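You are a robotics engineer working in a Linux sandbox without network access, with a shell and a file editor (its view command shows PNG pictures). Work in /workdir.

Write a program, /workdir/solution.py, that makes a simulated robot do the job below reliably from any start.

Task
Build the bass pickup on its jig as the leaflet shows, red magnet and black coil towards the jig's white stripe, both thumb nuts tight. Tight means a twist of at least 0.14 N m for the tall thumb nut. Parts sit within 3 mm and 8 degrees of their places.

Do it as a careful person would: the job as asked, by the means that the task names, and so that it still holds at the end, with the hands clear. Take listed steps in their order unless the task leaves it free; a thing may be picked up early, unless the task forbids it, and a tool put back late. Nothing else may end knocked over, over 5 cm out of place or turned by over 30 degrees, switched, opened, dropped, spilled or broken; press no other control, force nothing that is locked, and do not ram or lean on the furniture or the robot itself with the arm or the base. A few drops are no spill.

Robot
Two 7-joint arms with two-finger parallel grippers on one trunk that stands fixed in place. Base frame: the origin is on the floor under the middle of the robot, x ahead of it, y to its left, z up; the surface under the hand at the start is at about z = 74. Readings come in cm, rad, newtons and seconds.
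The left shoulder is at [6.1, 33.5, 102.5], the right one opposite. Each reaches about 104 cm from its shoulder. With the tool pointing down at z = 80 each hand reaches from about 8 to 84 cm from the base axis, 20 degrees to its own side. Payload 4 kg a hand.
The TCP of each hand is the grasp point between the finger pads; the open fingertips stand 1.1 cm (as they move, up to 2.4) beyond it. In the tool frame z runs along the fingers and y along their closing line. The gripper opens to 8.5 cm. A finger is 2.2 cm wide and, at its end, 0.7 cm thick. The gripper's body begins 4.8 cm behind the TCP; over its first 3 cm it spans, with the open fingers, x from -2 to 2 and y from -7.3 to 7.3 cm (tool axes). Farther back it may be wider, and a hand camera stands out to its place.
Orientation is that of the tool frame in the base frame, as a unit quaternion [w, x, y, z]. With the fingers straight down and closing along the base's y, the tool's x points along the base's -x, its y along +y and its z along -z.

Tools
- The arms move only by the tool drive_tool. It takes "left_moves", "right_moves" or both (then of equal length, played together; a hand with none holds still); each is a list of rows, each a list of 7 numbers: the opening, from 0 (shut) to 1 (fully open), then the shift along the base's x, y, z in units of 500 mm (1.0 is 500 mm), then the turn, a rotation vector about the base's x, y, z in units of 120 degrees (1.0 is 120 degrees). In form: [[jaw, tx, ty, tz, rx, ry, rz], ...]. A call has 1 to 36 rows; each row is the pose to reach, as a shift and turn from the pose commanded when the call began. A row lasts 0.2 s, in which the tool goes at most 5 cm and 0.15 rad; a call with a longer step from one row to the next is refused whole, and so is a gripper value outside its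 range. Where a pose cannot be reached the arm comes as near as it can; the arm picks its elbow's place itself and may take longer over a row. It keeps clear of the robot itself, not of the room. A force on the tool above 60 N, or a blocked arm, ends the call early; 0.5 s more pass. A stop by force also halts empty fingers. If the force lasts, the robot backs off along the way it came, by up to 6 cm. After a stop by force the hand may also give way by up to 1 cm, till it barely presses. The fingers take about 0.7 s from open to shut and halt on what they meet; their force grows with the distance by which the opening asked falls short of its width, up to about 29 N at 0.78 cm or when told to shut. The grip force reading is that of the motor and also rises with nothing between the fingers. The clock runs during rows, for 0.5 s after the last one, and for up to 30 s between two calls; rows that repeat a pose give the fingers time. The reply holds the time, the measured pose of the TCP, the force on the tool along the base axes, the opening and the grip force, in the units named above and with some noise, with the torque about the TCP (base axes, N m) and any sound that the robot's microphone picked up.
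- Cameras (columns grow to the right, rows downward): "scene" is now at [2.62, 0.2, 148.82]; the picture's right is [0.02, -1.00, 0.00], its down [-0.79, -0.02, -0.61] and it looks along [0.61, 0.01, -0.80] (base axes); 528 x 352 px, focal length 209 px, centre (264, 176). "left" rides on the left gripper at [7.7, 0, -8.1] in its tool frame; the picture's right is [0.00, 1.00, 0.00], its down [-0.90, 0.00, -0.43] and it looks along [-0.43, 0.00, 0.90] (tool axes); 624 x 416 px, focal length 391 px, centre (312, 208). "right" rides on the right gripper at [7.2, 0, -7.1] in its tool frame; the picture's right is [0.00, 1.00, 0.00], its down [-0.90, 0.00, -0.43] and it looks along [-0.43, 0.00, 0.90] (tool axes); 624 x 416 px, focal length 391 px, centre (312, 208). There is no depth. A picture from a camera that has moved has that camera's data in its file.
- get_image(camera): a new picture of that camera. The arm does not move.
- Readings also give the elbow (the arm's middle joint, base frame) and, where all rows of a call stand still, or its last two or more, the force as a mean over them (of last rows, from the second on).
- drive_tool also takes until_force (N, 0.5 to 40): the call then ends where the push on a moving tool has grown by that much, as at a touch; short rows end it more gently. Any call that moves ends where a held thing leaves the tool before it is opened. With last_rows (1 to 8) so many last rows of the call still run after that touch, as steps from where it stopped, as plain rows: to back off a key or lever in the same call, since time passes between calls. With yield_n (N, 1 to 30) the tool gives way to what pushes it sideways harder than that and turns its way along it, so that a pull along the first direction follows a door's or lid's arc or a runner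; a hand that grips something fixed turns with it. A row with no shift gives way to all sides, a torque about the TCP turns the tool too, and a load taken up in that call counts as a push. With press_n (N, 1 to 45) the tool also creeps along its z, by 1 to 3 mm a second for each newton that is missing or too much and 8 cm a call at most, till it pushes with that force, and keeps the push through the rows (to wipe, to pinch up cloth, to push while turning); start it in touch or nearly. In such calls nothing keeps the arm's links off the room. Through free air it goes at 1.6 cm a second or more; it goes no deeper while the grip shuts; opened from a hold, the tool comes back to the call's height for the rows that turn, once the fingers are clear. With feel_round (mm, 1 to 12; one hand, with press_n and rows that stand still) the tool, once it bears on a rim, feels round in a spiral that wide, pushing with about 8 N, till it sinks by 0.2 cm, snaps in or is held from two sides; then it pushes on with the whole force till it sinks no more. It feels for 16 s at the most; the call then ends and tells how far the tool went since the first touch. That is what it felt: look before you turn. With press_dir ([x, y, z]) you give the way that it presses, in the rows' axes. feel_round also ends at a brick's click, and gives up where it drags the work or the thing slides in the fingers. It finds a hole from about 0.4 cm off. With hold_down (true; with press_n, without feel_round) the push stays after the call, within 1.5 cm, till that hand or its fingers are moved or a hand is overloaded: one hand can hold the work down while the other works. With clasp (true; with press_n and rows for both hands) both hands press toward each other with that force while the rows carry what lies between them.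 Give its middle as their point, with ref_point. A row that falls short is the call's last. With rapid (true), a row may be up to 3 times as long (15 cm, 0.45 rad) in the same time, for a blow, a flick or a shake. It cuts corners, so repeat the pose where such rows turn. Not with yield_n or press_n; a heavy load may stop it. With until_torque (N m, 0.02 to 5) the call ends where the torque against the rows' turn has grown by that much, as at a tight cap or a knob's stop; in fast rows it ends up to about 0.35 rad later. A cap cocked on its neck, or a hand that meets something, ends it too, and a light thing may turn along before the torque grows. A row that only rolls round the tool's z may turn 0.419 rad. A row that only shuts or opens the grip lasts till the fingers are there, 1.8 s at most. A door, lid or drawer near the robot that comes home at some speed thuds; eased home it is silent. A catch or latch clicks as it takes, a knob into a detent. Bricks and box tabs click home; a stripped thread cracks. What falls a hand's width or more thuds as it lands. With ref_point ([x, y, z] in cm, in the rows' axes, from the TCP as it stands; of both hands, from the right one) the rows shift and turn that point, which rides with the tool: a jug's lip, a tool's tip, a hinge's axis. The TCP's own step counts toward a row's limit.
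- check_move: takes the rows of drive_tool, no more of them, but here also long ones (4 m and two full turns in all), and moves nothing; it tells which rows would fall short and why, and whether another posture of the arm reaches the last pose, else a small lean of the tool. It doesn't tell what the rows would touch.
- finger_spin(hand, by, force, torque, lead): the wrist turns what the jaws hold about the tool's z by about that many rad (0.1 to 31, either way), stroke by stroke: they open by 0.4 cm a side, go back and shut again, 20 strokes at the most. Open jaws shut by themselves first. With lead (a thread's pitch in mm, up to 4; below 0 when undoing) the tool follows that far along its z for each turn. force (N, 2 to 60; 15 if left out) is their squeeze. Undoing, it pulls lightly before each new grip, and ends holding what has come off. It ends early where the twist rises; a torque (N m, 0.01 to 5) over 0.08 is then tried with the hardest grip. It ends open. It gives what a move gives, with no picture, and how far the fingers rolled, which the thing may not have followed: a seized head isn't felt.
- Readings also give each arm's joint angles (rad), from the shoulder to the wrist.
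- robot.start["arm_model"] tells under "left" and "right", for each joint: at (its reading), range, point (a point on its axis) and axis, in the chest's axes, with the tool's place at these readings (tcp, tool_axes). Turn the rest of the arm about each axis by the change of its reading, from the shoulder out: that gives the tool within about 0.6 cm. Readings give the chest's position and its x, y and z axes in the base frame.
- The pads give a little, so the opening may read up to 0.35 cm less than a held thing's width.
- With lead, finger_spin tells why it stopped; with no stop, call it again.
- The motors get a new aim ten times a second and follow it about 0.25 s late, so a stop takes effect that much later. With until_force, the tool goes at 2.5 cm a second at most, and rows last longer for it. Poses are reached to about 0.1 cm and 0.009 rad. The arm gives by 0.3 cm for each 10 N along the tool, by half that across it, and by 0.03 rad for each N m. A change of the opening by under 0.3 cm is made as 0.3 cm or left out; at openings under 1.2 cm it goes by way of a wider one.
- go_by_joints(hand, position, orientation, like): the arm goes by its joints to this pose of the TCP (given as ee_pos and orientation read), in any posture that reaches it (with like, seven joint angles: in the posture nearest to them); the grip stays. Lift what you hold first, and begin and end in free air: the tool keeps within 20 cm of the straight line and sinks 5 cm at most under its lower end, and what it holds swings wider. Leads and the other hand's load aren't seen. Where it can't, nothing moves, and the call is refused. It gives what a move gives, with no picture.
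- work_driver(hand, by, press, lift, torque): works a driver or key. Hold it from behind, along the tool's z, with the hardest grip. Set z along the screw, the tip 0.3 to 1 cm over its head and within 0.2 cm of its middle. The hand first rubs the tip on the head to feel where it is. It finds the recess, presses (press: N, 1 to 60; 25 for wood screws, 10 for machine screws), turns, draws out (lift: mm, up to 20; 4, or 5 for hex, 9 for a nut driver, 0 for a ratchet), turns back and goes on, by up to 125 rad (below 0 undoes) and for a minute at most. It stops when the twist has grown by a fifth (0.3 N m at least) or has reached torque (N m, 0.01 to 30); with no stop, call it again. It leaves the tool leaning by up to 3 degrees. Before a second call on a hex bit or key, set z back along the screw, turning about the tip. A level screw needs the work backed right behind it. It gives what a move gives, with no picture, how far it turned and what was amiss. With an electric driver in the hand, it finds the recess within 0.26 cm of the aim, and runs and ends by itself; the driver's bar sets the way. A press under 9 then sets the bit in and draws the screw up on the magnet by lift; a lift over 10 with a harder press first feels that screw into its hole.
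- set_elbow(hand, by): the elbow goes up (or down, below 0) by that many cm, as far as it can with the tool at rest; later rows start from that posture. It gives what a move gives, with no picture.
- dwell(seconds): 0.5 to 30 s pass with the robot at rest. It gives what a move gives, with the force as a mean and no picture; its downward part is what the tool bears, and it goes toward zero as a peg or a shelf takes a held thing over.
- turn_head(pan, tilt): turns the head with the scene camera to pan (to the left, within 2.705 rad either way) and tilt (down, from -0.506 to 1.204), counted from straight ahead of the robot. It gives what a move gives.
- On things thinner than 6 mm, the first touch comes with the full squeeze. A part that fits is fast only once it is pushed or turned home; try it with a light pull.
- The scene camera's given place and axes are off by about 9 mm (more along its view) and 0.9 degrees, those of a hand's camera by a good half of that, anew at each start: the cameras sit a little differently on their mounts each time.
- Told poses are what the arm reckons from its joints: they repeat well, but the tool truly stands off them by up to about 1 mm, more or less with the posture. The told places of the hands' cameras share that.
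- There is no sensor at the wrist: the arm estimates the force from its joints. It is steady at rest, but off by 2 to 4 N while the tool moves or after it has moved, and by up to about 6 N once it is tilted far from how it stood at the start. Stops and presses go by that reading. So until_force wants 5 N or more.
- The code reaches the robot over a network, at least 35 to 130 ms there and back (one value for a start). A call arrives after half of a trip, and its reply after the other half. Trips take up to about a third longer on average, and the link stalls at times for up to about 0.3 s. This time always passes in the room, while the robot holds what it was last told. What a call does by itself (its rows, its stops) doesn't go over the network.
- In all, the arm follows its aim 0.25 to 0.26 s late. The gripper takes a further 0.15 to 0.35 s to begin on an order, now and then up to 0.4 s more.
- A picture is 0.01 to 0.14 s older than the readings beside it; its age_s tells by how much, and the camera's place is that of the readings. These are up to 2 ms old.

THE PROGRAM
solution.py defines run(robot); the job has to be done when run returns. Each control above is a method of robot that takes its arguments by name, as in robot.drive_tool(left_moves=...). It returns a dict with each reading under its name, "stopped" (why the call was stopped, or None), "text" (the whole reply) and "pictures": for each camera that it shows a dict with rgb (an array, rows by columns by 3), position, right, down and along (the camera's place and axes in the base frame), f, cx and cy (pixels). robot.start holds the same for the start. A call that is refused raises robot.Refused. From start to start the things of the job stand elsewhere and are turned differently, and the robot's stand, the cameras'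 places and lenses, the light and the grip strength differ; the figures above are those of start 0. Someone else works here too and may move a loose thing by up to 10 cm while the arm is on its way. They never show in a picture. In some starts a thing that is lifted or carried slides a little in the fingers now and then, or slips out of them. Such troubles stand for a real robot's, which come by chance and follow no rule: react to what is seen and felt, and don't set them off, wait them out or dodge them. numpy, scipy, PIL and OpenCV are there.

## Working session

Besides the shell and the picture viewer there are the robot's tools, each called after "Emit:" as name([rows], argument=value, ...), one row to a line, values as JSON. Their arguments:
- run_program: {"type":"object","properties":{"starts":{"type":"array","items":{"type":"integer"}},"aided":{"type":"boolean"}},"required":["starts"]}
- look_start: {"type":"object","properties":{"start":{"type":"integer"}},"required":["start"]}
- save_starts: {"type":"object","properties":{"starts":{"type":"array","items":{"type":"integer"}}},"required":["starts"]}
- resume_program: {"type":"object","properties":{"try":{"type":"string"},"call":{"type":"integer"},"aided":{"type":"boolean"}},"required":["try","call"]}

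Start 0 reads:
time: 0.0
left_ee_pos: [53.18, 11.3, 101.04]
left_orientation: [0.0, -0.001, 1.0, 0.0]
left_force: [0.0, 0.0, 0.0]
left_torque: [0.0, 0.0, 0.0]
left_finger_gap: 8.52
left_gripper_force: 0.2
left_joint angles: [0.143, 0.585, -0.518, 1.246, 0.283, 1.381, 2.498]
left_elbow: [28.79, 30.31, 137.69]
right_ee_pos: [49.14, -38.95, 104.56]
right_orientation: [0.001, 0.0, 1.0, 0.0]
right_force: [0.0, 0.0, 0.0]
right_torque: [0.0, 0.0, 0.0]
right_finger_gap: 8.52
right_gripper_force: 0.1
right_joint angles: [0.504, 0.401, 0.956, 1.51, -0.33, 1.4, -2.672]
right_elbow: [21.22, -25.52, 141.01]
chest position: [-0.01, 0.0, 102.48]
chest axes: [[1.0, 0.0, 0.0], [0.0, 1.0, 0.0], [0.0, 0.0, 1.0]]
head pan, tilt: [0.024, 0.92]
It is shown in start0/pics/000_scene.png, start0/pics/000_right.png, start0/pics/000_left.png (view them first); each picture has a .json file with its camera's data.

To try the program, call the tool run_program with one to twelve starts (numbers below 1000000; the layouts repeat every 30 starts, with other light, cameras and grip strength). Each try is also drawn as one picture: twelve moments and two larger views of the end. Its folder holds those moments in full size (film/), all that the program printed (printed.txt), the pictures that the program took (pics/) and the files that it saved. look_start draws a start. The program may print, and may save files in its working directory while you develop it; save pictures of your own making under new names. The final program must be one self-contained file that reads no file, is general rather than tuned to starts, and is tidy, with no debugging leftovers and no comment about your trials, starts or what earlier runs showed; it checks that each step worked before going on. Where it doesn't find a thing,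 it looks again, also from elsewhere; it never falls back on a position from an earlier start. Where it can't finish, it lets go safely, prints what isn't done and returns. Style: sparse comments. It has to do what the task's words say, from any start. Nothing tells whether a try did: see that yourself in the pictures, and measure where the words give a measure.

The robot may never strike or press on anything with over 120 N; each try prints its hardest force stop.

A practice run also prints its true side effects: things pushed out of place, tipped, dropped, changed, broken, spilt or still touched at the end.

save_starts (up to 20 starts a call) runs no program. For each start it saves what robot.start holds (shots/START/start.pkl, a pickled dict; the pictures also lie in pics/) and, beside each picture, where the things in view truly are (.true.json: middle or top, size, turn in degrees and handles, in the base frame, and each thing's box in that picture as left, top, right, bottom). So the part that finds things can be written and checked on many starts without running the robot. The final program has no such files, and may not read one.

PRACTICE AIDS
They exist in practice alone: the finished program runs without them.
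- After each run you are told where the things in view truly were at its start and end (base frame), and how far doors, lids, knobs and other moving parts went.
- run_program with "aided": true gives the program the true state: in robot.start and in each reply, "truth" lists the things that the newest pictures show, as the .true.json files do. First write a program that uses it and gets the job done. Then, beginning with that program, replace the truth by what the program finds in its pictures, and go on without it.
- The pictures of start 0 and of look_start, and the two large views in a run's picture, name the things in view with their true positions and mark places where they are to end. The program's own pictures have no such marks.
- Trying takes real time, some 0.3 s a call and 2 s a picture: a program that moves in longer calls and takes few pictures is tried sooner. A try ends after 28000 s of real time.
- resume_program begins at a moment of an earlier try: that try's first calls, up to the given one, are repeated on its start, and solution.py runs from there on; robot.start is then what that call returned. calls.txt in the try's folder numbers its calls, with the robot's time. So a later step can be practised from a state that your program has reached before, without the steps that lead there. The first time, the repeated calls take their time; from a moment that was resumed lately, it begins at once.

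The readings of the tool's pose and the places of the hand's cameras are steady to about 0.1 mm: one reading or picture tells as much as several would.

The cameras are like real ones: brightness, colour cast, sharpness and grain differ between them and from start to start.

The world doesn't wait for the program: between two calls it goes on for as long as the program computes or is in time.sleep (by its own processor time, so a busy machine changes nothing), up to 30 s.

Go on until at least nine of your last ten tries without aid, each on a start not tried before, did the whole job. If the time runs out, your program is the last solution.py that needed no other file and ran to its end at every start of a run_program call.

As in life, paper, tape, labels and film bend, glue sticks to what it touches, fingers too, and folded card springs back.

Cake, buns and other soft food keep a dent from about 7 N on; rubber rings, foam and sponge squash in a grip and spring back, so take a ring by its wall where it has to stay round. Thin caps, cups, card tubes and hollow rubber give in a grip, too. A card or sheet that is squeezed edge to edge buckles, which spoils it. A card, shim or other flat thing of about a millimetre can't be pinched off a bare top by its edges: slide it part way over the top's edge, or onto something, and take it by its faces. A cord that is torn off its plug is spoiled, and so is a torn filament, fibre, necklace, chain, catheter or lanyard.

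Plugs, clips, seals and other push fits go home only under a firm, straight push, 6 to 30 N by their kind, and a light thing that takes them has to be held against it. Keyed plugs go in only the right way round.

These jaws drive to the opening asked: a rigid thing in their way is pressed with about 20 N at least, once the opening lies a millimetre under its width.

```bash
cd /workdir; ls -laR . | head -50; cat start0/pics/*.json; nproc; free -g; python3 -c "import cv2, scipy, numpy; print(cv2.__version__, scipy.__version__, numpy.__version__)"
```

```text
.:
total 16
drwxr-xr-x  4 agent agent 4096 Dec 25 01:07 .
drwxr-xr-x 22 root  root  4096 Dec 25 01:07 ..
drwxr-xr-x  2 agent agent 4096 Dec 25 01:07 pics
drwxr-xr-x  3 agent agent 4096 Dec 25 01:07 start0

./pics:
total 8
drwxr-xr-x 2 agent agent 4096 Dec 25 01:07 .
drwxr-xr-x 4 agent agent 4096 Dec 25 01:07 ..

./start0:
total 12
drwxr-xr-x 3 agent agent 4096 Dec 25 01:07 .
drwxr-xr-x 4 agent agent 4096 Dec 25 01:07 ..
drwxr-xr-x 2 agent agent 4096 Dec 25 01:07 pics

./start0/pics:
total 988
drwxr-xr-x 2 agent agent   4096 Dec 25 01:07 .
drwxr-xr-x 3 agent agent   4096 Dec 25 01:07 ..
-rw-r--r-- 1 agent agent    193 Jan  1  1970 000_left.json
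-rw-r--r-- 1 agent agent 357479 Jan  1  1970 000_left.png
-rw-r--r-- 1 agent agent    193 Jan  1  1970 000_right.json
-rw-r--r-- 1 agent agent 343412 Jan  1  1970 000_right.png
-rw-r--r-- 1 agent agent    192 Jan  1  1970 000_scene.json
-rw-r--r-- 1 agent agent 284257 Jan  1  1970 000_scene.png
{"position": [45.54, 11.44, 109.09], "right": [-0.0022, 1.0, 0.0006], "down": [0.9022, 0.0017, 0.4313], "along": [0.4313, 0.0015, -0.9022], "f": 390.9, "cx": 312.0, "cy": 208.0, "age_s": 0.023}{"position": [41.91, -38.87, 111.53], "right": [-0.0005, 1.0, 0.0006], "down": [0.9018, 0.0003, 0.4321], "along": [0.4321, 0.0008, -0.9018], "f": 390.9, "cx": 312.0, "cy": 208.0, "age_s": 0.05}{"position": [2.62, 0.2, 148.82], "right": [0.0241, -0.9997, 0.0], "down": [-0.7948, -0.0192, -0.6066], "along": [0.6064, 0.0146, -0.795], "f": 208.7, "cx": 264.0, "cy": 176.0, "age_s": 0.056}2
               total        used        free      shared  buff/cache   available
Mem:               3           0           3           0           0           3
Swap:              0           0           0
4.12.0 1.16.1 2.3.5
```

View /workdir/start0/pics/000_scene.png

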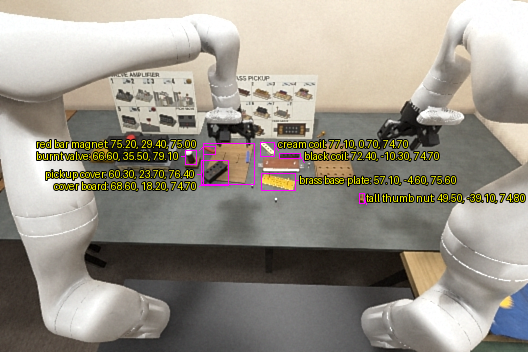

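View /workdir/start0/pics/000_right.png

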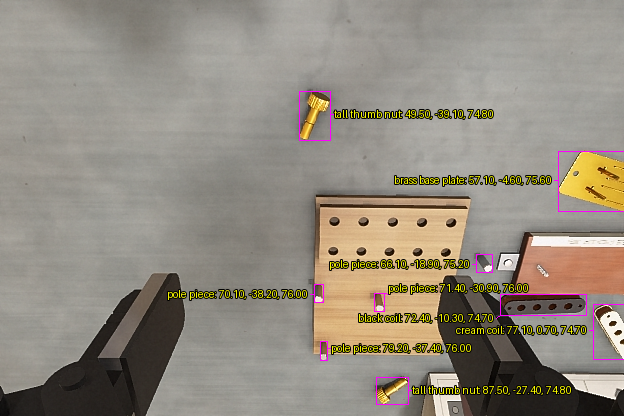

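View /workdir/start0/pics/000_left.png

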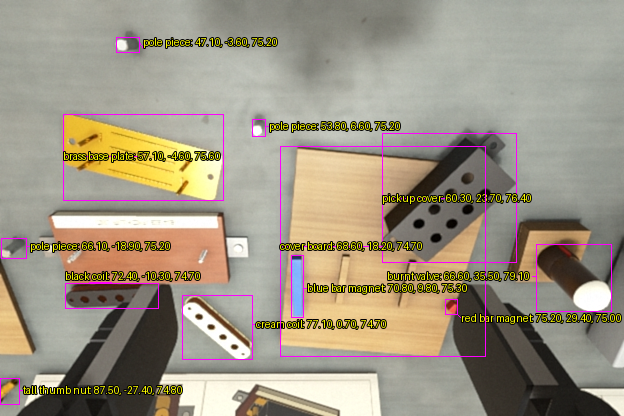

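Emit:
save_starts(starts=[0,1,2,3,4,5,6,7,8,9,10,11,12,13,14,15,16,17,18,19])

```text
shots/0: start.pkl, pics/000_scene.true.json, pics/000_right.true.json, pics/000_left.true.json
shots/1: start.pkl, pics/000_scene.true.json, pics/000_right.true.json, pics/000_left.true.json
shots/2: start.pkl, pics/000_scene.true.json, pics/000_right.true.json, pics/000_left.true.json
shots/3: start.pkl, pics/000_scene.true.json, pics/000_right.true.json, pics/000_left.true.json
shots/4: start.pkl, pics/000_scene.true.json, pics/000_right.true.json, pics/000_left.true.json
shots/5: start.pkl, pics/000_scene.true.json, pics/000_right.true.json, pics/000_left.true.json
shots/6: start.pkl, pics/000_scene.true.json, pics/000_right.true.json, pics/000_left.true.json
shots/7: start.pkl, pics/000_scene.true.json, pics/000_right.true.json, pics/000_left.true.json
shots/8: start.pkl, pics/000_scene.true.json, pics/000_right.true.json, pics/000_left.true.json
shots/9: start.pkl, pics/000_scene.true.json, pics/000_right.true.json, pics/000_left.true.json
shots/10: start.pkl, pics/000_scene.true.json, pics/000_right.true.json, pics/000_left.true.json
shots/11: start.pkl, pics/000_scene.true.json, pics/000_right.true.json, pics/000_left.true.json
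shots/12: start.pkl, pics/000_scene.true.json, pics/000_right.true.json, pics/000_left.true.json
shots/13: start.pkl, pics/000_scene.true.json, pics/000_right.true.json, pics/000_left.true.json
shots/14: start.pkl, pics/000_scene.true.json, pics/000_right.true.json, pics/000_left.true.json
shots/15: start.pkl, pics/000_scene.true.json, pics/000_right.true.json, pics/000_left.true.json
shots/16: start.pkl, pics/000_scene.true.json, pics/000_right.true.json, pics/000_left.true.json
shots/17: start.pkl, pics/000_scene.true.json, pics/000_right.true.json, pics/000_left.true.json
shots/18: start.pkl, pics/000_scene.true.json, pics/000_right.true.json, pics/000_left.true.json
shots/19: start.pkl, pics/000_scene.true.json, pics/000_right.true.json, pics/000_left.true.json
```

Emit:
look_start(start=1)

```text
time: 0.0
left_ee_pos: [44.8, 10.33, 105.72]
left_orientation: [0.0, 0.0, 1.0, 0.0]
left_force: [0.0, 0.0, 0.0]
left_torque: [0.0, 0.0, 0.0]
left_finger_gap: 8.53
left_gripper_force: 0.1
left_joint angles: [0.244, 0.372, -0.419, 1.396, 0.15, 1.405, 2.478]
left_elbow: [20.78, 29.89, 141.78]
right_ee_pos: [56.12, -40.94, 98.76]
right_orientation: [0.001, 0.001, 1.0, 0.001]
right_force: [0.0, 0.0, 0.0]
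right_torque: [0.0, 0.0, 0.0]
right_finger_gap: 8.53
right_gripper_force: 0.1
right_joint angles: [0.454, 0.721, 1.173, 1.388, -0.661, 1.456, -2.449]
right_elbow: [31.8, -21.4, 133.69]
chest position: [0.01, -0.01, 102.48]
chest axes: [[1.0, 0.0004, 0.0], [-0.0004, 1.0, 0.0], [0.0, 0.0, 1.0]]
head pan, tilt: [-0.038, 1.025]
pictures: runs/002_start1/pics/000_scene.png, runs/002_start1/pics/000_right.png, runs/002_start1/pics/000_left.png
```

```bash
cd /workdir; ls shots/0 shots/0/pics; for c in scene left right; do python3 -m json.tool --compact shots/0/pics/000_$c.true.json; echo; done; python3 -c "
import pickle
d=pickle.load(open('shots/0/start.pkl','rb'))
for k,v in d.items():
    if k=='pictures':
        for c,p in v.items(): print(c,{a:(b.shape if hasattr(b,'shape') and b.ndim>1 else b) for a,b in p.items()})
    else: print(k,v)
"
```

```text
shots/0:
pics
start.pkl

shots/0/pics:
000_left.json
000_left.png
000_left.true.json
000_right.json
000_right.png
000_right.true.json
000_scene.json
000_scene.png
000_scene.true.json
{"time_s":0.0,"things":[{"name":"brass base plate","centre":[57.1,-4.6,75.6],"size":[14.4,5.0,3.2],"yaw":-105.0,"tilt":0,"foot_top_z":[74.0,77.2],"box":[261,173,295,190]},{"name":"red bar magnet","centre":[75.2,29.4,75.0],"size":[7.4,1.1,1.0],"yaw":55.0,"tilt":8,"foot_top_z":[74.0,76.0],"box":[203,146,215,154]},{"name":"black coil","centre":[72.4,-10.3,74.7],"size":[9.8,2.1,1.4],"yaw":93.0,"tilt":0,"foot_top_z":[74.0,75.4],"box":[279,153,300,158]},{"name":"pole piece","centre":[47.1,-3.6,75.2],"size":[1.0,1.0,2.4],"yaw":-67.0,"tilt":0,"foot_top_z":[74.0,76.4]},{"name":"pole piece","centre":[79.2,-37.4,76.0],"size":[1.0,1.0,2.4],"yaw":158.0,"tilt":0,"foot_top_z":[74.8,77.2]},{"name":"pole piece","centre":[71.4,-30.9,76.0],"size":[1.0,1.0,2.4],"yaw":158.0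,"tilt":0,"foot_top_z":[74.8,77.2]},{"name":"blue bar magnet","centre":[70.8,9.8,75.3],"size":[7.4,1.1,1.0],"yaw":-179.0,"tilt":0,"foot_top_z":[74.8,75.8]},{"name":"cream coil","centre":[77.1,0.7,74.7],"size":[9.8,2.1,1.4],"yaw":-141.0,"tilt":0,"foot_top_z":[74.0,75.4],"box":[260,142,274,156]},{"name":"pole piece","centre":[66.1,-18.9,75.2],"size":[1.0,1.0,2.4],"yaw":-178.0,"tilt":0,"foot_top_z":[74.0,76.4]},{"name":"pole piece","centre":[53.8,6.6,75.2],"size":[1.0,1.0,2.4],"yaw":-171.0,"tilt":0,"foot_top_z":[74.0,76.4]},{"name":"pole piece","centre":[70.1,-38.2,76.0],"size":[1.0,1.0,2.4],"yaw":79.0,"tilt":0,"foot_top_z":[74.8,77.2]},{"name":"pickup cover","centre":[60.3,23.7,76.4],"size":[14.3,5.0,3.3],"yaw":141.0,"tilt":0,"foot_top_z":[74.8,78.1],"box":[201,160,228,185]},{"name":"tall thumb nut","centre":[87.5,-27.4,74.8],"size":[2.0,2.0,4.6],"yaw":44.0,"tilt":82,"foot_top_z":[73.1,76.5]},{"name":"tall thumb nut","centre":[49.5,-39.1,74.8],"size":[2.0,2.0,4.6],"yaw":-100.0,"tilt":82,"foot_top_z":[73.1,76.5],"box":[359,193,364,203]},{"name":"cover board","centre":[68.6,18.2,74.7],"size":[19.0,24.0,1.5],"yaw":-95.0,"tilt":0,"foot_top_z":[74.0,75.5],"box":[203,143,254,184]},{"name":"burnt valve","centre":[66.6,35.5,79.1],"size":[3.2,3.2,8.5],"yaw":-90.0,"tilt":0,"foot_top_z":[74.8,83.3],"box":[185,150,196,164]}]}

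{"time_s":0.0,"things":[{"name":"brass base plate","centre":[57.1,-4.6,75.6],"size":[14.4,5.0,3.2],"yaw":-105.0,"tilt":0,"foot_top_z":[74.0,77.2],"box":[63,114,223,200]},{"name":"red bar magnet","centre":[75.2,29.4,75.0],"size":[7.4,1.1,1.0],"yaw":55.0,"tilt":8,"foot_top_z":[74.0,76.0],"box":[445,299,457,314]},{"name":"black coil","centre":[72.4,-10.3,74.7],"size":[9.8,2.1,1.4],"yaw":93.0,"tilt":0,"foot_top_z":[74.0,75.4],"box":[65,283,158,308]},{"name":"pole piece","centre":[47.1,-3.6,75.2],"size":[1.0,1.0,2.4],"yaw":-67.0,"tilt":0,"foot_top_z":[74.0,76.4],"box":[116,37,139,52]},{"name":"pole piece","centre":[79.2,-37.4,76.0],"size":[1.0,1.0,2.4],"yaw":158.0,"tilt":0,"foot_top_z":[74.8,77.2]},{"name":"pole piece","centre":[71.4,-30.9,76.0],"size":[1.0,1.0,2.4],"yaw":158.0,"tilt":0,"foot_top_z":[74.8,77.2]},{"name":"blue bar magnet","centre":[70.8,9.8,75.3],"size":[7.4,1.1,1.0],"yaw":-179.0,"tilt":0,"foot_top_z":[74.8,75.8],"box":[291,255,303,317]},{"name":"cream coil","centre":[77.1,0.7,74.7],"size":[9.8,2.1,1.4],"yaw":-141.0,"tilt":0,"foot_top_z":[74.0,75.4],"box":[182,295,252,359]},{"name":"pole piece","centre":[66.1,-18.9,75.2],"size":[1.0,1.0,2.4],"yaw":-178.0,"tilt":0,"foot_top_z":[74.0,76.4],"box":[1,238,26,258]},{"name":"pole piece","centre":[53.8,6.6,75.2],"size":[1.0,1.0,2.4],"yaw":-171.0,"tilt":0,"foot_top_z":[74.0,76.4],"box":[252,119,265,136]},{"name":"pole piece","centre":[70.1,-38.2,76.0],"size":[1.0,1.0,2.4],"yaw":79.0,"tilt":0,"foot_top_z":[74.8,77.2]},{"name":"pickup cover","centre":[60.3,23.7,76.4],"size":[14.3,5.0,3.3],"yaw":141.0,"tilt":0,"foot_top_z":[74.8,78.1],"box":[382,133,516,262]},{"name":"tall thumb nut","centre":[87.5,-27.4,74.8],"size":[2.0,2.0,4.6],"yaw":44.0,"tilt":82,"foot_top_z":[73.1,76.5],"box":[0,378,19,404]},{"name":"tall thumb nut","centre":[49.5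,-39.1,74.8],"size":[2.0,2.0,4.6],"yaw":-100.0,"tilt":82,"foot_top_z":[73.1,76.5]},{"name":"cover board","centre":[68.6,18.2,74.7],"size":[19.0,24.0,1.5],"yaw":-95.0,"tilt":0,"foot_top_z":[74.0,75.5],"box":[280,146,485,356]},{"name":"burnt valve","centre":[66.6,35.5,79.1],"size":[3.2,3.2,8.5],"yaw":-90.0,"tilt":0,"foot_top_z":[74.8,83.3],"box":[536,244,611,311]}]}

{"time_s":0.0,"things":[{"name":"brass base plate","centre":[57.1,-4.6,75.6],"size":[14.4,5.0,3.2],"yaw":-105.0,"tilt":0,"foot_top_z":[74.0,77.2],"box":[558,151,624,211]},{"name":"red bar magnet","centre":[75.2,29.4,75.0],"size":[7.4,1.1,1.0],"yaw":55.0,"tilt":8,"foot_top_z":[74.0,76.0]},{"name":"black coil","centre":[72.4,-10.3,74.7],"size":[9.8,2.1,1.4],"yaw":93.0,"tilt":0,"foot_top_z":[74.0,75.4],"box":[500,294,586,315]},{"name":"pole piece","centre":[47.1,-3.6,75.2],"size":[1.0,1.0,2.4],"yaw":-67.0,"tilt":0,"foot_top_z":[74.0,76.4]},{"name":"pole piece","centre":[79.2,-37.4,76.0],"size":[1.0,1.0,2.4],"yaw":158.0,"tilt":0,"foot_top_z":[74.8,77.2],"box":[320,341,327,360]},{"name":"pole piece","centre":[71.4,-30.9,76.0],"size":[1.0,1.0,2.4],"yaw":158.0,"tilt":0,"foot_top_z":[74.8,77.2],"box":[374,293,384,311]},{"name":"blue bar magnet","centre":[70.8,9.8,75.3],"size":[7.4,1.1,1.0],"yaw":-179.0,"tilt":0,"foot_top_z":[74.8,75.8]},{"name":"cream coil","centre":[77.1,0.7,74.7],"size":[9.8,2.1,1.4],"yaw":-141.0,"tilt":0,"foot_top_z":[74.0,75.4],"box":[593,304,624,359]},{"name":"pole piece","centre":[66.1,-18.9,75.2],"size":[1.0,1.0,2.4],"yaw":-178.0,"tilt":0,"foot_top_z":[74.0,76.4],"box":[476,254,492,272]},{"name":"pole piece","centre":[53.8,6.6,75.2],"size":[1.0,1.0,2.4],"yaw":-171.0,"tilt":0,"foot_top_z":[74.0,76.4]},{"name":"pole piece","centre":[70.1,-38.2,76.0],"size":[1.0,1.0,2.4],"yaw":79.0,"tilt":0,"foot_top_z":[74.8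,77.2],"box":[314,284,323,302]},{"name":"pickup cover","centre":[60.3,23.7,76.4],"size":[14.3,5.0,3.3],"yaw":141.0,"tilt":0,"foot_top_z":[74.8,78.1]},{"name":"tall thumb nut","centre":[87.5,-27.4,74.8],"size":[2.0,2.0,4.6],"yaw":44.0,"tilt":82,"foot_top_z":[73.1,76.5],"box":[376,377,408,404]},{"name":"tall thumb nut","centre":[49.5,-39.1,74.8],"size":[2.0,2.0,4.6],"yaw":-100.0,"tilt":82,"foot_top_z":[73.1,76.5],"box":[299,91,330,140]},{"name":"cover board","centre":[68.6,18.2,74.7],"size":[19.0,24.0,1.5],"yaw":-95.0,"tilt":0,"foot_top_z":[74.0,75.5]},{"name":"burnt valve","centre":[66.6,35.5,79.1],"size":[3.2,3.2,8.5],"yaw":-90.0,"tilt":0,"foot_top_z":[74.8,83.3]}]}

stopped None
text time: 0.0
left_ee_pos: [53.18, 11.3, 101.04]
left_orientation: [0.0, -0.001, 1.0, 0.0]
left_force: [0.0, 0.0, 0.0]
left_torque: [0.0, 0.0, 0.0]
left_finger_gap: 8.52
left_gripper_force: 0.2
left_joint angles: [0.143, 0.585, -0.518, 1.246, 0.283, 1.381, 2.498]
left_elbow: [28.79, 30.31, 137.69]
right_ee_pos: [49.14, -38.95, 104.56]
right_orientation: [0.001, 0.0, 1.0, 0.0]
right_force: [0.0, 0.0, 0.0]
right_torque: [0.0, 0.0, 0.0]
right_finger_gap: 8.52
right_gripper_force: 0.1
right_joint angles: [0.504, 0.401, 0.956, 1.51, -0.33, 1.4, -2.672]
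right_elbow: [21.22, -25.52, 141.01]
chest position: [-0.01, 0.0, 102.48]
chest axes: [[1.0, 0.0, 0.0], [0.0, 1.0, 0.0], [0.0, 0.0, 1.0]]
head pan, tilt: [0.024, 0.92]
time 0.0
left_ee_pos [53.18, 11.3, 101.04]
left_orientation [0.0, -0.001, 1.0, 0.0]
left_force [0.0, 0.0, 0.0]
left_torque [0.0, 0.0, 0.0]
left_finger_gap 8.52
left_gripper_force 0.2
left_joint angles [0.143, 0.585, -0.518, 1.246, 0.283, 1.381, 2.498]
left_elbow [28.79, 30.31, 137.69]
right_ee_pos [49.14, -38.95, 104.56]
right_orientation [0.001, 0.0, 1.0, 0.0]
right_force [0.0, 0.0, 0.0]
right_torque [0.0, 0.0, 0.0]
right_finger_gap 8.52
right_gripper_force 0.1
right_joint angles [0.504, 0.401, 0.956, 1.51, -0.33, 1.4, -2.672]
right_elbow [21.22, -25.52, 141.01]
chest position [-0.01, 0.0, 102.48]
chest axes [[1.0, 0.0, 0.0], [0.0, 1.0, 0.0], [0.0, 0.0, 1.0]]
head pan, tilt [0.024, 0.92]
scene {'position': array([  2.62,   0.2 , 148.82]), 'right': array([ 0.0241, -0.9997,  0.    ]), 'down': array([-0.7948, -0.0192, -0.6066]), 'along': array([ 0.6064,  0.0146, -0.795 ]), 'f': 208.7, 'cx': 264.0, 'cy': 176.0, 'age_s': 0.056, 'rgb': (352, 528, 3)}
right {'position': array([ 41.91, -38.87, 111.53]), 'right': array([-5.e-04,  1.e+00,  6.e-04]), 'down': array([9.018e-01, 3.000e-04, 4.321e-01]), 'along': array([ 4.321e-01,  8.000e-04, -9.018e-01]), 'f': 390.9, 'cx': 312.0, 'cy': 208.0, 'age_s': 0.05, 'rgb': (416, 624, 3)}
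left {'position': array([ 45.54,  11.44, 109.09]), 'right': array([-2.2e-03,  1.0e+00,  6.0e-04]), 'down': array([0.9022, 0.0017, 0.4313]), 'along': array([ 0.4313,  0.0015, -0.9022]), 'f': 390.9, 'cx': 312.0, 'cy': 208.0, 'age_s': 0.023, 'rgb': (416, 624, 3)}
arm_model {'left': {'at': [0.14312, 0.58486, -0.51889, 1.24686, 0.28292, 1.38038, 2.49774], 'range': [[-3.05433, 3.05433], [-2.19911, 2.19911], [-3.05433, 3.05433], [0.03491, 2.53073], [-3.05433, 3.05433], [-2.04204, 2.04204], [-3.05433, 3.05433]], 'point': [[6.0, 33.0, -12.84], [6.08, 33.53, 0.0], [17.66, 32.51, 17.54], [28.82, 30.34, 35.26], [44.87, 17.57, 31.49], [53.19, 11.32, 29.49], [53.19, 11.31, 12.74]], 'axis': [[0.0, 0.0, -1.0], [0.1426, 0.9898, 0.0], [0.5465, -0.0787, 0.8338], [0.533, 0.8006, -0.2738], [0.7863, -0.5882, -0.1891], [0.5991, 0.8007, 0.0003], [0.0004, 0.0001, -1.0]], 'slides': [False, False, False, False, False, False, False], 'tcp': [53.19, 11.31, -1.46], 'tool_axes': [[-1.0, -0.0015, -0.0004], [-0.0015, 1.0, 0.0001], [0.0004, 0.0001, -1.0]]}, 'right': {'at': [0.50527, 0.40125, 0.95644, 1.51023, -0.33074, 1.39975, -2.6721], 'range': [[-3.05433, 3.05433], [-2.19911, 2.19911], [-3.05433, 3.05433], [0.03491, 2.53073], [-3.05433, 3.05433], [-2.04204, 2.04204], [-3.05433, 3.05433]], 'point': [[6.0, -33.0, -12.84], [6.26, -33.47, 0.0], [13.76, -30.05, 19.37], [21.19, -25.52, 38.53], [39.75, -34.26, 34.8], [49.07, -38.97, 33.01], [49.1, -38.95, 16.27]], 'axis': [[0.0, 0.0, 1.0], [-0.484, 0.8751, 0.0], [-0.3417, -0.189, -0.9206], [0.3793, 0.8685, -0.3191], [-0.879, 0.4459, 0.169], [0.4526, 0.8917, 0.001], [-0.0015, -0.0003, 1.0]], 'slides': [False, False, False, False, False, False, False], 'tcp': [49.13, -38.94, 2.06], 'tool_axes': [[-1.0, 0.0001, -0.0015], [0.0001, 1.0, 0.0003], [0.0015, 0.0003,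 -1.0]]}}
```

Emit:
save_starts(starts=[20,21,22,23,24,25,26,27,28,29])

```text
shots/20: start.pkl, pics/000_scene.true.json, pics/000_right.true.json, pics/000_left.true.json
shots/21: start.pkl, pics/000_scene.true.json, pics/000_right.true.json, pics/000_left.true.json
shots/22: start.pkl, pics/000_scene.true.json, pics/000_right.true.json, pics/000_left.true.json
shots/23: start.pkl, pics/000_scene.true.json, pics/000_right.true.json, pics/000_left.true.json
shots/24: start.pkl, pics/000_scene.true.json, pics/000_right.true.json, pics/000_left.true.json
shots/25: start.pkl, pics/000_scene.true.json, pics/000_right.true.json, pics/000_left.true.json
shots/26: start.pkl, pics/000_scene.true.json, pics/000_right.true.json, pics/000_left.true.json
shots/27: start.pkl, pics/000_scene.true.json, pics/000_right.true.json, pics/000_left.true.json
shots/28: start.pkl, pics/000_scene.true.json, pics/000_right.true.json, pics/000_left.true.json
shots/29: start.pkl, pics/000_scene.true.json, pics/000_right.true.json, pics/000_left.true.json
```

View /workdir/runs/002_start1/pics/000_scene.png

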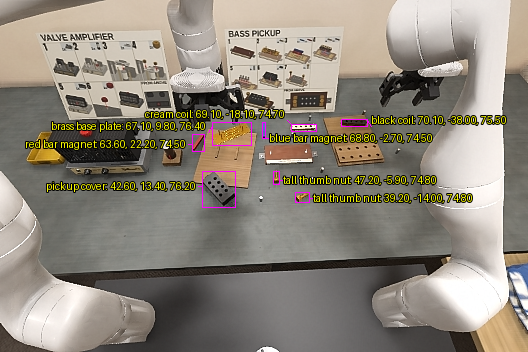

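```bash
cd /workdir; cat > /tmp/m.py <<'E'
import pickle, json, numpy as np, cv2
ims=[]
for s in range(30):
    d=pickle.load(open(f'shots/{s}/start.pkl','rb'))
    im=d['pictures']['scene']['rgb'][:, :, ::-1].copy()
    cv2.putText(im,str(s),(5,25),0,0.9,(0,0,255),2)
    ims.append(im)
for k in range(0,30,12):
    g=ims[k:k+12]
    while len(g)<12: g.append(g[0]*0)
    cv2.imwrite(f'/tmp/mont{k}.png',np.vstack([np.hstack(g[i:i+3]) for i in range(0,12,3)]))
for s in range(30):
    T={}
    seen=[]
    for c in ('scene','left','right'):
        for t in json.load(open(f'shots/{s}/pics/000_{c}.true.json'))['things']:
            k=(t['name'],tuple(t['centre']))
            if k not in seen:
                seen.append(k); T.setdefault(t['name'],[]).append(t)
    print('start',s)
    for n in sorted(T):
        print('   ',n,'; '.join(f"{t['centre']} y{t['yaw']:.0f} t{t['tilt']}" for t in T[n]))
E
python3 /tmp/m.py > /tmp/layouts.txt; head -120 /tmp/layouts.txt
```

```text
start 0
    black coil [72.4, -10.3, 74.7] y93 t0
    blue bar magnet [70.8, 9.8, 75.3] y-179 t0
    brass base plate [57.1, -4.6, 75.6] y-105 t0
    burnt valve [66.6, 35.5, 79.1] y-90 t0
    cover board [68.6, 18.2, 74.7] y-95 t0
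    cream coil [77.1, 0.7, 74.7] y-141 t0
    pickup cover [60.3, 23.7, 76.4] y141 t0
    pole piece [47.1, -3.6, 75.2] y-67 t0; [79.2, -37.4, 76.0] y158 t0; [71.4, -30.9, 76.0] y158 t0; [66.1, -18.9, 75.2] y-178 t0; [53.8, 6.6, 75.2] y-171 t0; [70.1, -38.2, 76.0] y79 t0
    red bar magnet [75.2, 29.4, 75.0] y55 t8
    tall thumb nut [87.5, -27.4, 74.8] y44 t82; [49.5, -39.1, 74.8] y-100 t82
start 1
    black coil [70.1, -38.0, 75.5] y84 t0
    blue bar magnet [68.8, -2.7, 74.5] y-2 t0
    brass base plate [67.1, 9.8, 76.4] y114 t0
    cream coil [69.1, -18.1, 74.7] y90 t0
    pickup cover [42.6, 13.4, 76.2] y-140 t6
    pole piece [48.8, -22.0, 75.2] y113 t0; [45.1, -17.5, 75.2] y-12 t0; [55.8, -51.0, 75.2] y-52 t0; [75.4, -43.5, 75.2] y-112 t0; [38.6, -0.3, 75.2] y113 t0; [65.1, -13.4, 75.2] y121 t0; [62.5, -31.3, 76.0] y-87 t0; [73.5, -21.2, 75.2] y165 t0
    red bar magnet [63.6, 22.2, 74.5] y-25 t90
    tall thumb nut [39.2, -14.0, 74.8] y-59 t82; [47.2, -5.9, 74.8] y73 t82
start 2
    black coil [69.0, -22.8, 75.5] y119 t0
    blue bar magnet [58.4, -8.3, 74.5] y90 t0
    brass base plate [69.5, 23.1, 76.8] y101 t7
    cream coil [74.0, -6.5, 74.7] y96 t0
    pickup cover [55.7, 25.4, 76.2] y-19 t5
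    pole piece [79.1, 3.2, 75.2] y52 t0; [70.7, -35.9, 76.0] y128 t0; [62.9, -40.9, 75.2] y108 t0; [54.1, -6.2, 75.2] y51 t0; [75.9, -14.7, 75.2] y-23 t0; [82.7, -8.8, 75.2] y-129 t0; [75.1, 2.2, 75.2] y105 t0; [53.0, -25.7, 75.2] y168 t0
    red bar magnet [45.9, 7.9, 74.5] y-42 t0
    tall thumb nut [50.1, -32.6, 74.8] y121 t82; [78.3, -37.0, 75.3] y-54 t69
start 3
    black coil [70.2, -21.9, 75.1] y-19 t11
    blue bar magnet [66.6, 19.4, 75.3] y-44 t0
    brass base plate [82.9, 21.3, 76.0] y42 t3
    cream coil [74.2, -33.5, 75.5] y-54 t0
    pickup cover [51.6, 20.0, 76.2] y112 t7
    pole piece [68.3, -40.6, 76.0] y-58 t0; [41.2, -35.0, 75.2] y117 t0; [78.7, -43.2, 75.2] y-69 t0; [53.1, -7.1, 75.2] y-165 t0; [69.4, -4.1, 75.2] y-162 t0; [52.2, -1.6, 75.2] y-71 t0; [45.5, -29.0, 75.2] y-82 t0
    pole piece board [63.6, -32.5, 74.8] y-90 t0
    red bar magnet [47.0, 3.3, 74.5] y-112 t0
    tall thumb nut [70.9, -14.0, 74.8] y59 t82; [55.6, -21.0, 74.8] y124 t82
start 4
    black coil [61.8, -34.6, 75.3] y-64 t7
    blue bar magnet [72.4, 11.0, 75.0] y-163 t9
    brass base plate [51.1, 27.4, 76.4] y-95 t0
    cream coil [75.0, -8.1, 74.7] y112 t0
    pickup cover [50.0, 6.1, 75.6] y156 t0
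    pole piece [60.0, -25.4, 76.0] y-114 t0; [68.8, 1.6, 75.2] y-19 t0; [69.7, -14.0, 75.2] y-8 t0; [49.9, -36.2, 76.0] y-140 t0; [53.1, -10.7, 75.2] y-17 t0; [55.5, -29.1, 76.0] y149 t0; [51.8, -13.5, 75.2] y174 t0; [54.3, -3.4, 75.2] y-76 t0
    red bar magnet [77.7, 3.0, 74.5] y53 t0
    tall thumb nut [46.5, -10.8, 74.8] y107 t82; [56.2, -17.8, 75.4] y30 t74
start 5
    black coil [71.6, -22.9, 74.7] y78 t0
    blue bar magnet [71.0, 17.1, 74.5] y61 t0
    brass base plate [46.3, 23.7, 76.4] y141 t0
    cream coil [66.8, -9.6, 74.7] y120 t0
    pickup cover [42.5, 1.8, 75.6] y11 t0
    pole piece [49.5, -13.4, 75.2] y-178 t0; [58.5, -30.8, 76.0] y154 t0; [44.6, -6.4, 75.2] y-67 t0; [61.2, -27.1, 76.0] y-174 t0; [68.3, -0.3, 75.2] y-57 t0; [62.6, 4.1, 75.2] y79 t0; [62.2, 1.3, 75.2] y-164 t0
    pole piece board [57.6, -30.2, 74.8] y-93 t0
    red bar magnet [44.1, 15.0, 75.3] y-77 t0
    tall thumb nut [36.2, -6.5, 74.8] y157 t82; [80.2, -34.2, 74.8] y-2 t82
start 6
    black coil [76.1, -13.1, 74.7] y179 t0
    blue bar magnet [49.1, 11.1, 74.5] y103 t0
    brass base plate [74.9, 10.5, 76.8] y-81 t7
    cream coil [56.8, -12.5, 74.7] y-36 t0
    pickup cover [59.8, 22.1, 76.4] y125 t0
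    pole piece [54.3, -5.7, 75.2] y119 t0; [57.1, 3.2, 75.2] y173 t0; [52.2, 1.4, 75.2] y-51 t0; [70.1, -28.2, 76.0] y76 t0; [43.3, -18.2, 75.2] y2 t0; [56.4, -29.8, 74.5] y-90 t90; [77.0, -35.4, 76.0] y121 t0; [69.1, -44.6, 75.2] y-80 t0
    red bar magnet [77.9, 24.5, 75.3] y46 t0
    tall thumb nut [81.1, -31.8, 75.3] y2 t97; [69.8, -19.9, 75.6] y-16 t82
start 7
    black coil [48.5, -5.9, 74.7] y-139 t0
    blue bar magnet [45.1, 6.7, 74.5] y165 t0
    brass base plate [78.1, 17.8, 76.1] y-89 t11
    cream coil [36.4, -29.9, 74.7] y86 t0
    pickup cover [52.2, 13.8, 76.4] y7 t6
    pole piece [72.9, 1.8, 75.2] y-172 t0; [55.1, -0.9, 75.2] y123 t0; [66.2, -34.1, 76.0] y-3 t0; [69.2, -7.2, 75.2] y79 t0; [47.1, -19.2, 75.2] y175 t0; [60.8, -34.0, 76.0] y4 t0; [78.4, -29.0, 75.2] y-122 t0; [58.1, -43.5, 75.2] y-94 t0
    red bar magnet [76.0, -8.3, 74.5] y77 t0
    tall thumb nut [67.3, -12.4, 74.8] y-110 t82; [72.9, -36.0, 75.3] y-120 t98
start 8
    black coil [75.5, -19.4, 74.7] y169 t0
    blue bar magnet [47.4, -5.0, 74.5] y4 t0
    brass base plate [61.6, 14.3, 77.1] y-93 t0
    cream coil [39.2, -26.3, 74.7] y43 t0
    pickup cover [47.2, 14.8, 76.4] y-116 t10
    pole piece [73.0, -22.6, 74.5] y178 t90; [65.1, -30.6, 76.0] y-14 t0; [55.1, -19.2, 75.2] y-91 t0; [43.9, -14.1, 75.2] y-66 t0; [71.2, -47.0, 75.2] y-101 t0; [42.4, -9.9, 75.2] y161 t0; [50.4, -17.4, 75.2] y88 t0; [66.4, -25.6, 76.0] y130 t0
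    red bar magnet [69.5, -1.9, 74.5] y80 t0
    tall thumb nut [68.0, -12.2, 74.8] y115 t82; [81.2, -39.7, 74.8] y-22 t82
start 9
    black coil [46.6, -14.0, 74.7] y16 t0
    blue bar magnet [45.4, 20.1, 74.5] y69 t0
    brass base plate [71.4, 12.0, 76.7] y-145 t8
    cream coil [73.6, -12.5, 74.7] y30 t0
    pickup cover [47.8, 10.7, 76.2] y-168 t4
    pole piece [68.8, -34.4, 76.0] y-82 t0; [53.7, 1.0, 75.2] y-169 t0; [62.2, -17.8, 74.8] y28 t69; [71.5, -35.8, 76.0] y87 t0; [42.0, -27.9, 75.2] y41 t0; [65.3, -24.7, 76.0] y146 t0; [73.9, -42.4, 75.2] y-177 t0; [58.4, -39.1, 75.2] y179 t0
    red bar magnet [49.5, -4.8, 74.5] y-9 t0
    tall thumb nut [69.2, -23.9, 75.6] y-71 t82; [48.4, -44.7, 74.8] y-45 t82
start 10
    black coil [47.2, -29.5, 74.7] y153 t0
    brass base plate [61.9, 20.2, 76.4] y-8 t0
    cover board [68.1, 11.5, 74.7] y-90 t0
    cream coil [82.3, -30.6, 75.2] y52 t8
    pickup cover [51.8, -9.6, 75.6] y21 t0
    pole piece [75.9, -9.3, 75.2] y-117 t0; [48.9, -0.2, 75.2] y-9 t0; [70.5, -31.7, 76.0] y3 t0; [47.4, -44.6, 75.2] y-136 t0; [48.2, -37.4, 75.2] y155 t0; [49.7, -22.9, 75.2] y44 t0; [73.1, -43.8, 75.2] y8 t0
    pole piece board [68.6, -32.5, 74.8] y-90 t0
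    red bar magnet [74.1, 29.1, 74.5] y134 t0
    tall thumb nut [75.9, -15.9, 74.8] y134 t82; [76.0, -22.3, 75.2] y57 t71
start 11
    black coil [70.6, -32.5, 75.5] y-90 t0
    blue bar magnet [71.3, -18.7, 74.5] y91 t0
    brass base plate [71.5, -11.8, 76.7] y-16 t8
    cream coil [57.0, -15.5, 74.7] y92 t0
    pickup cover [48.0, -12.6, 75.6] y-81 t0
    pole piece [68.7, -40.0, 76.0] y169 t0; [56.3, -26.1, 75.2] y75 t0; [78.3, -18.6, 75.2] y147 t0; [73.0, -51.2, 75.2] y119 t0; [72.8, -44.5, 75.2] y-100 t0; [67.4, -28.2, 76.0] y140 t0; [60.2, -45.0, 75.2] y32 t0
    pole piece board [68.6, -32.5, 74.8] y-90 t0
    red bar magnet [78.3, -8.5, 74.5] y122 t0
    tall thumb nut [83.7, -37.4, 74.8] y-136 t82; [44.1, -28.0, 74.8] y145 t82
start 12
    black coil [72.6, -4.9, 74.7] y-169 t0
    blue bar magnet [78.3, 8.0, 74.5] y124 t0
    brass base plate [50.1, -13.4, 75.6] y-36 t0
    cream coil [65.0, -34.0, 75.5] y87 t0
    pickup cover [56.0, 17.9, 76.4] y30 t0
```

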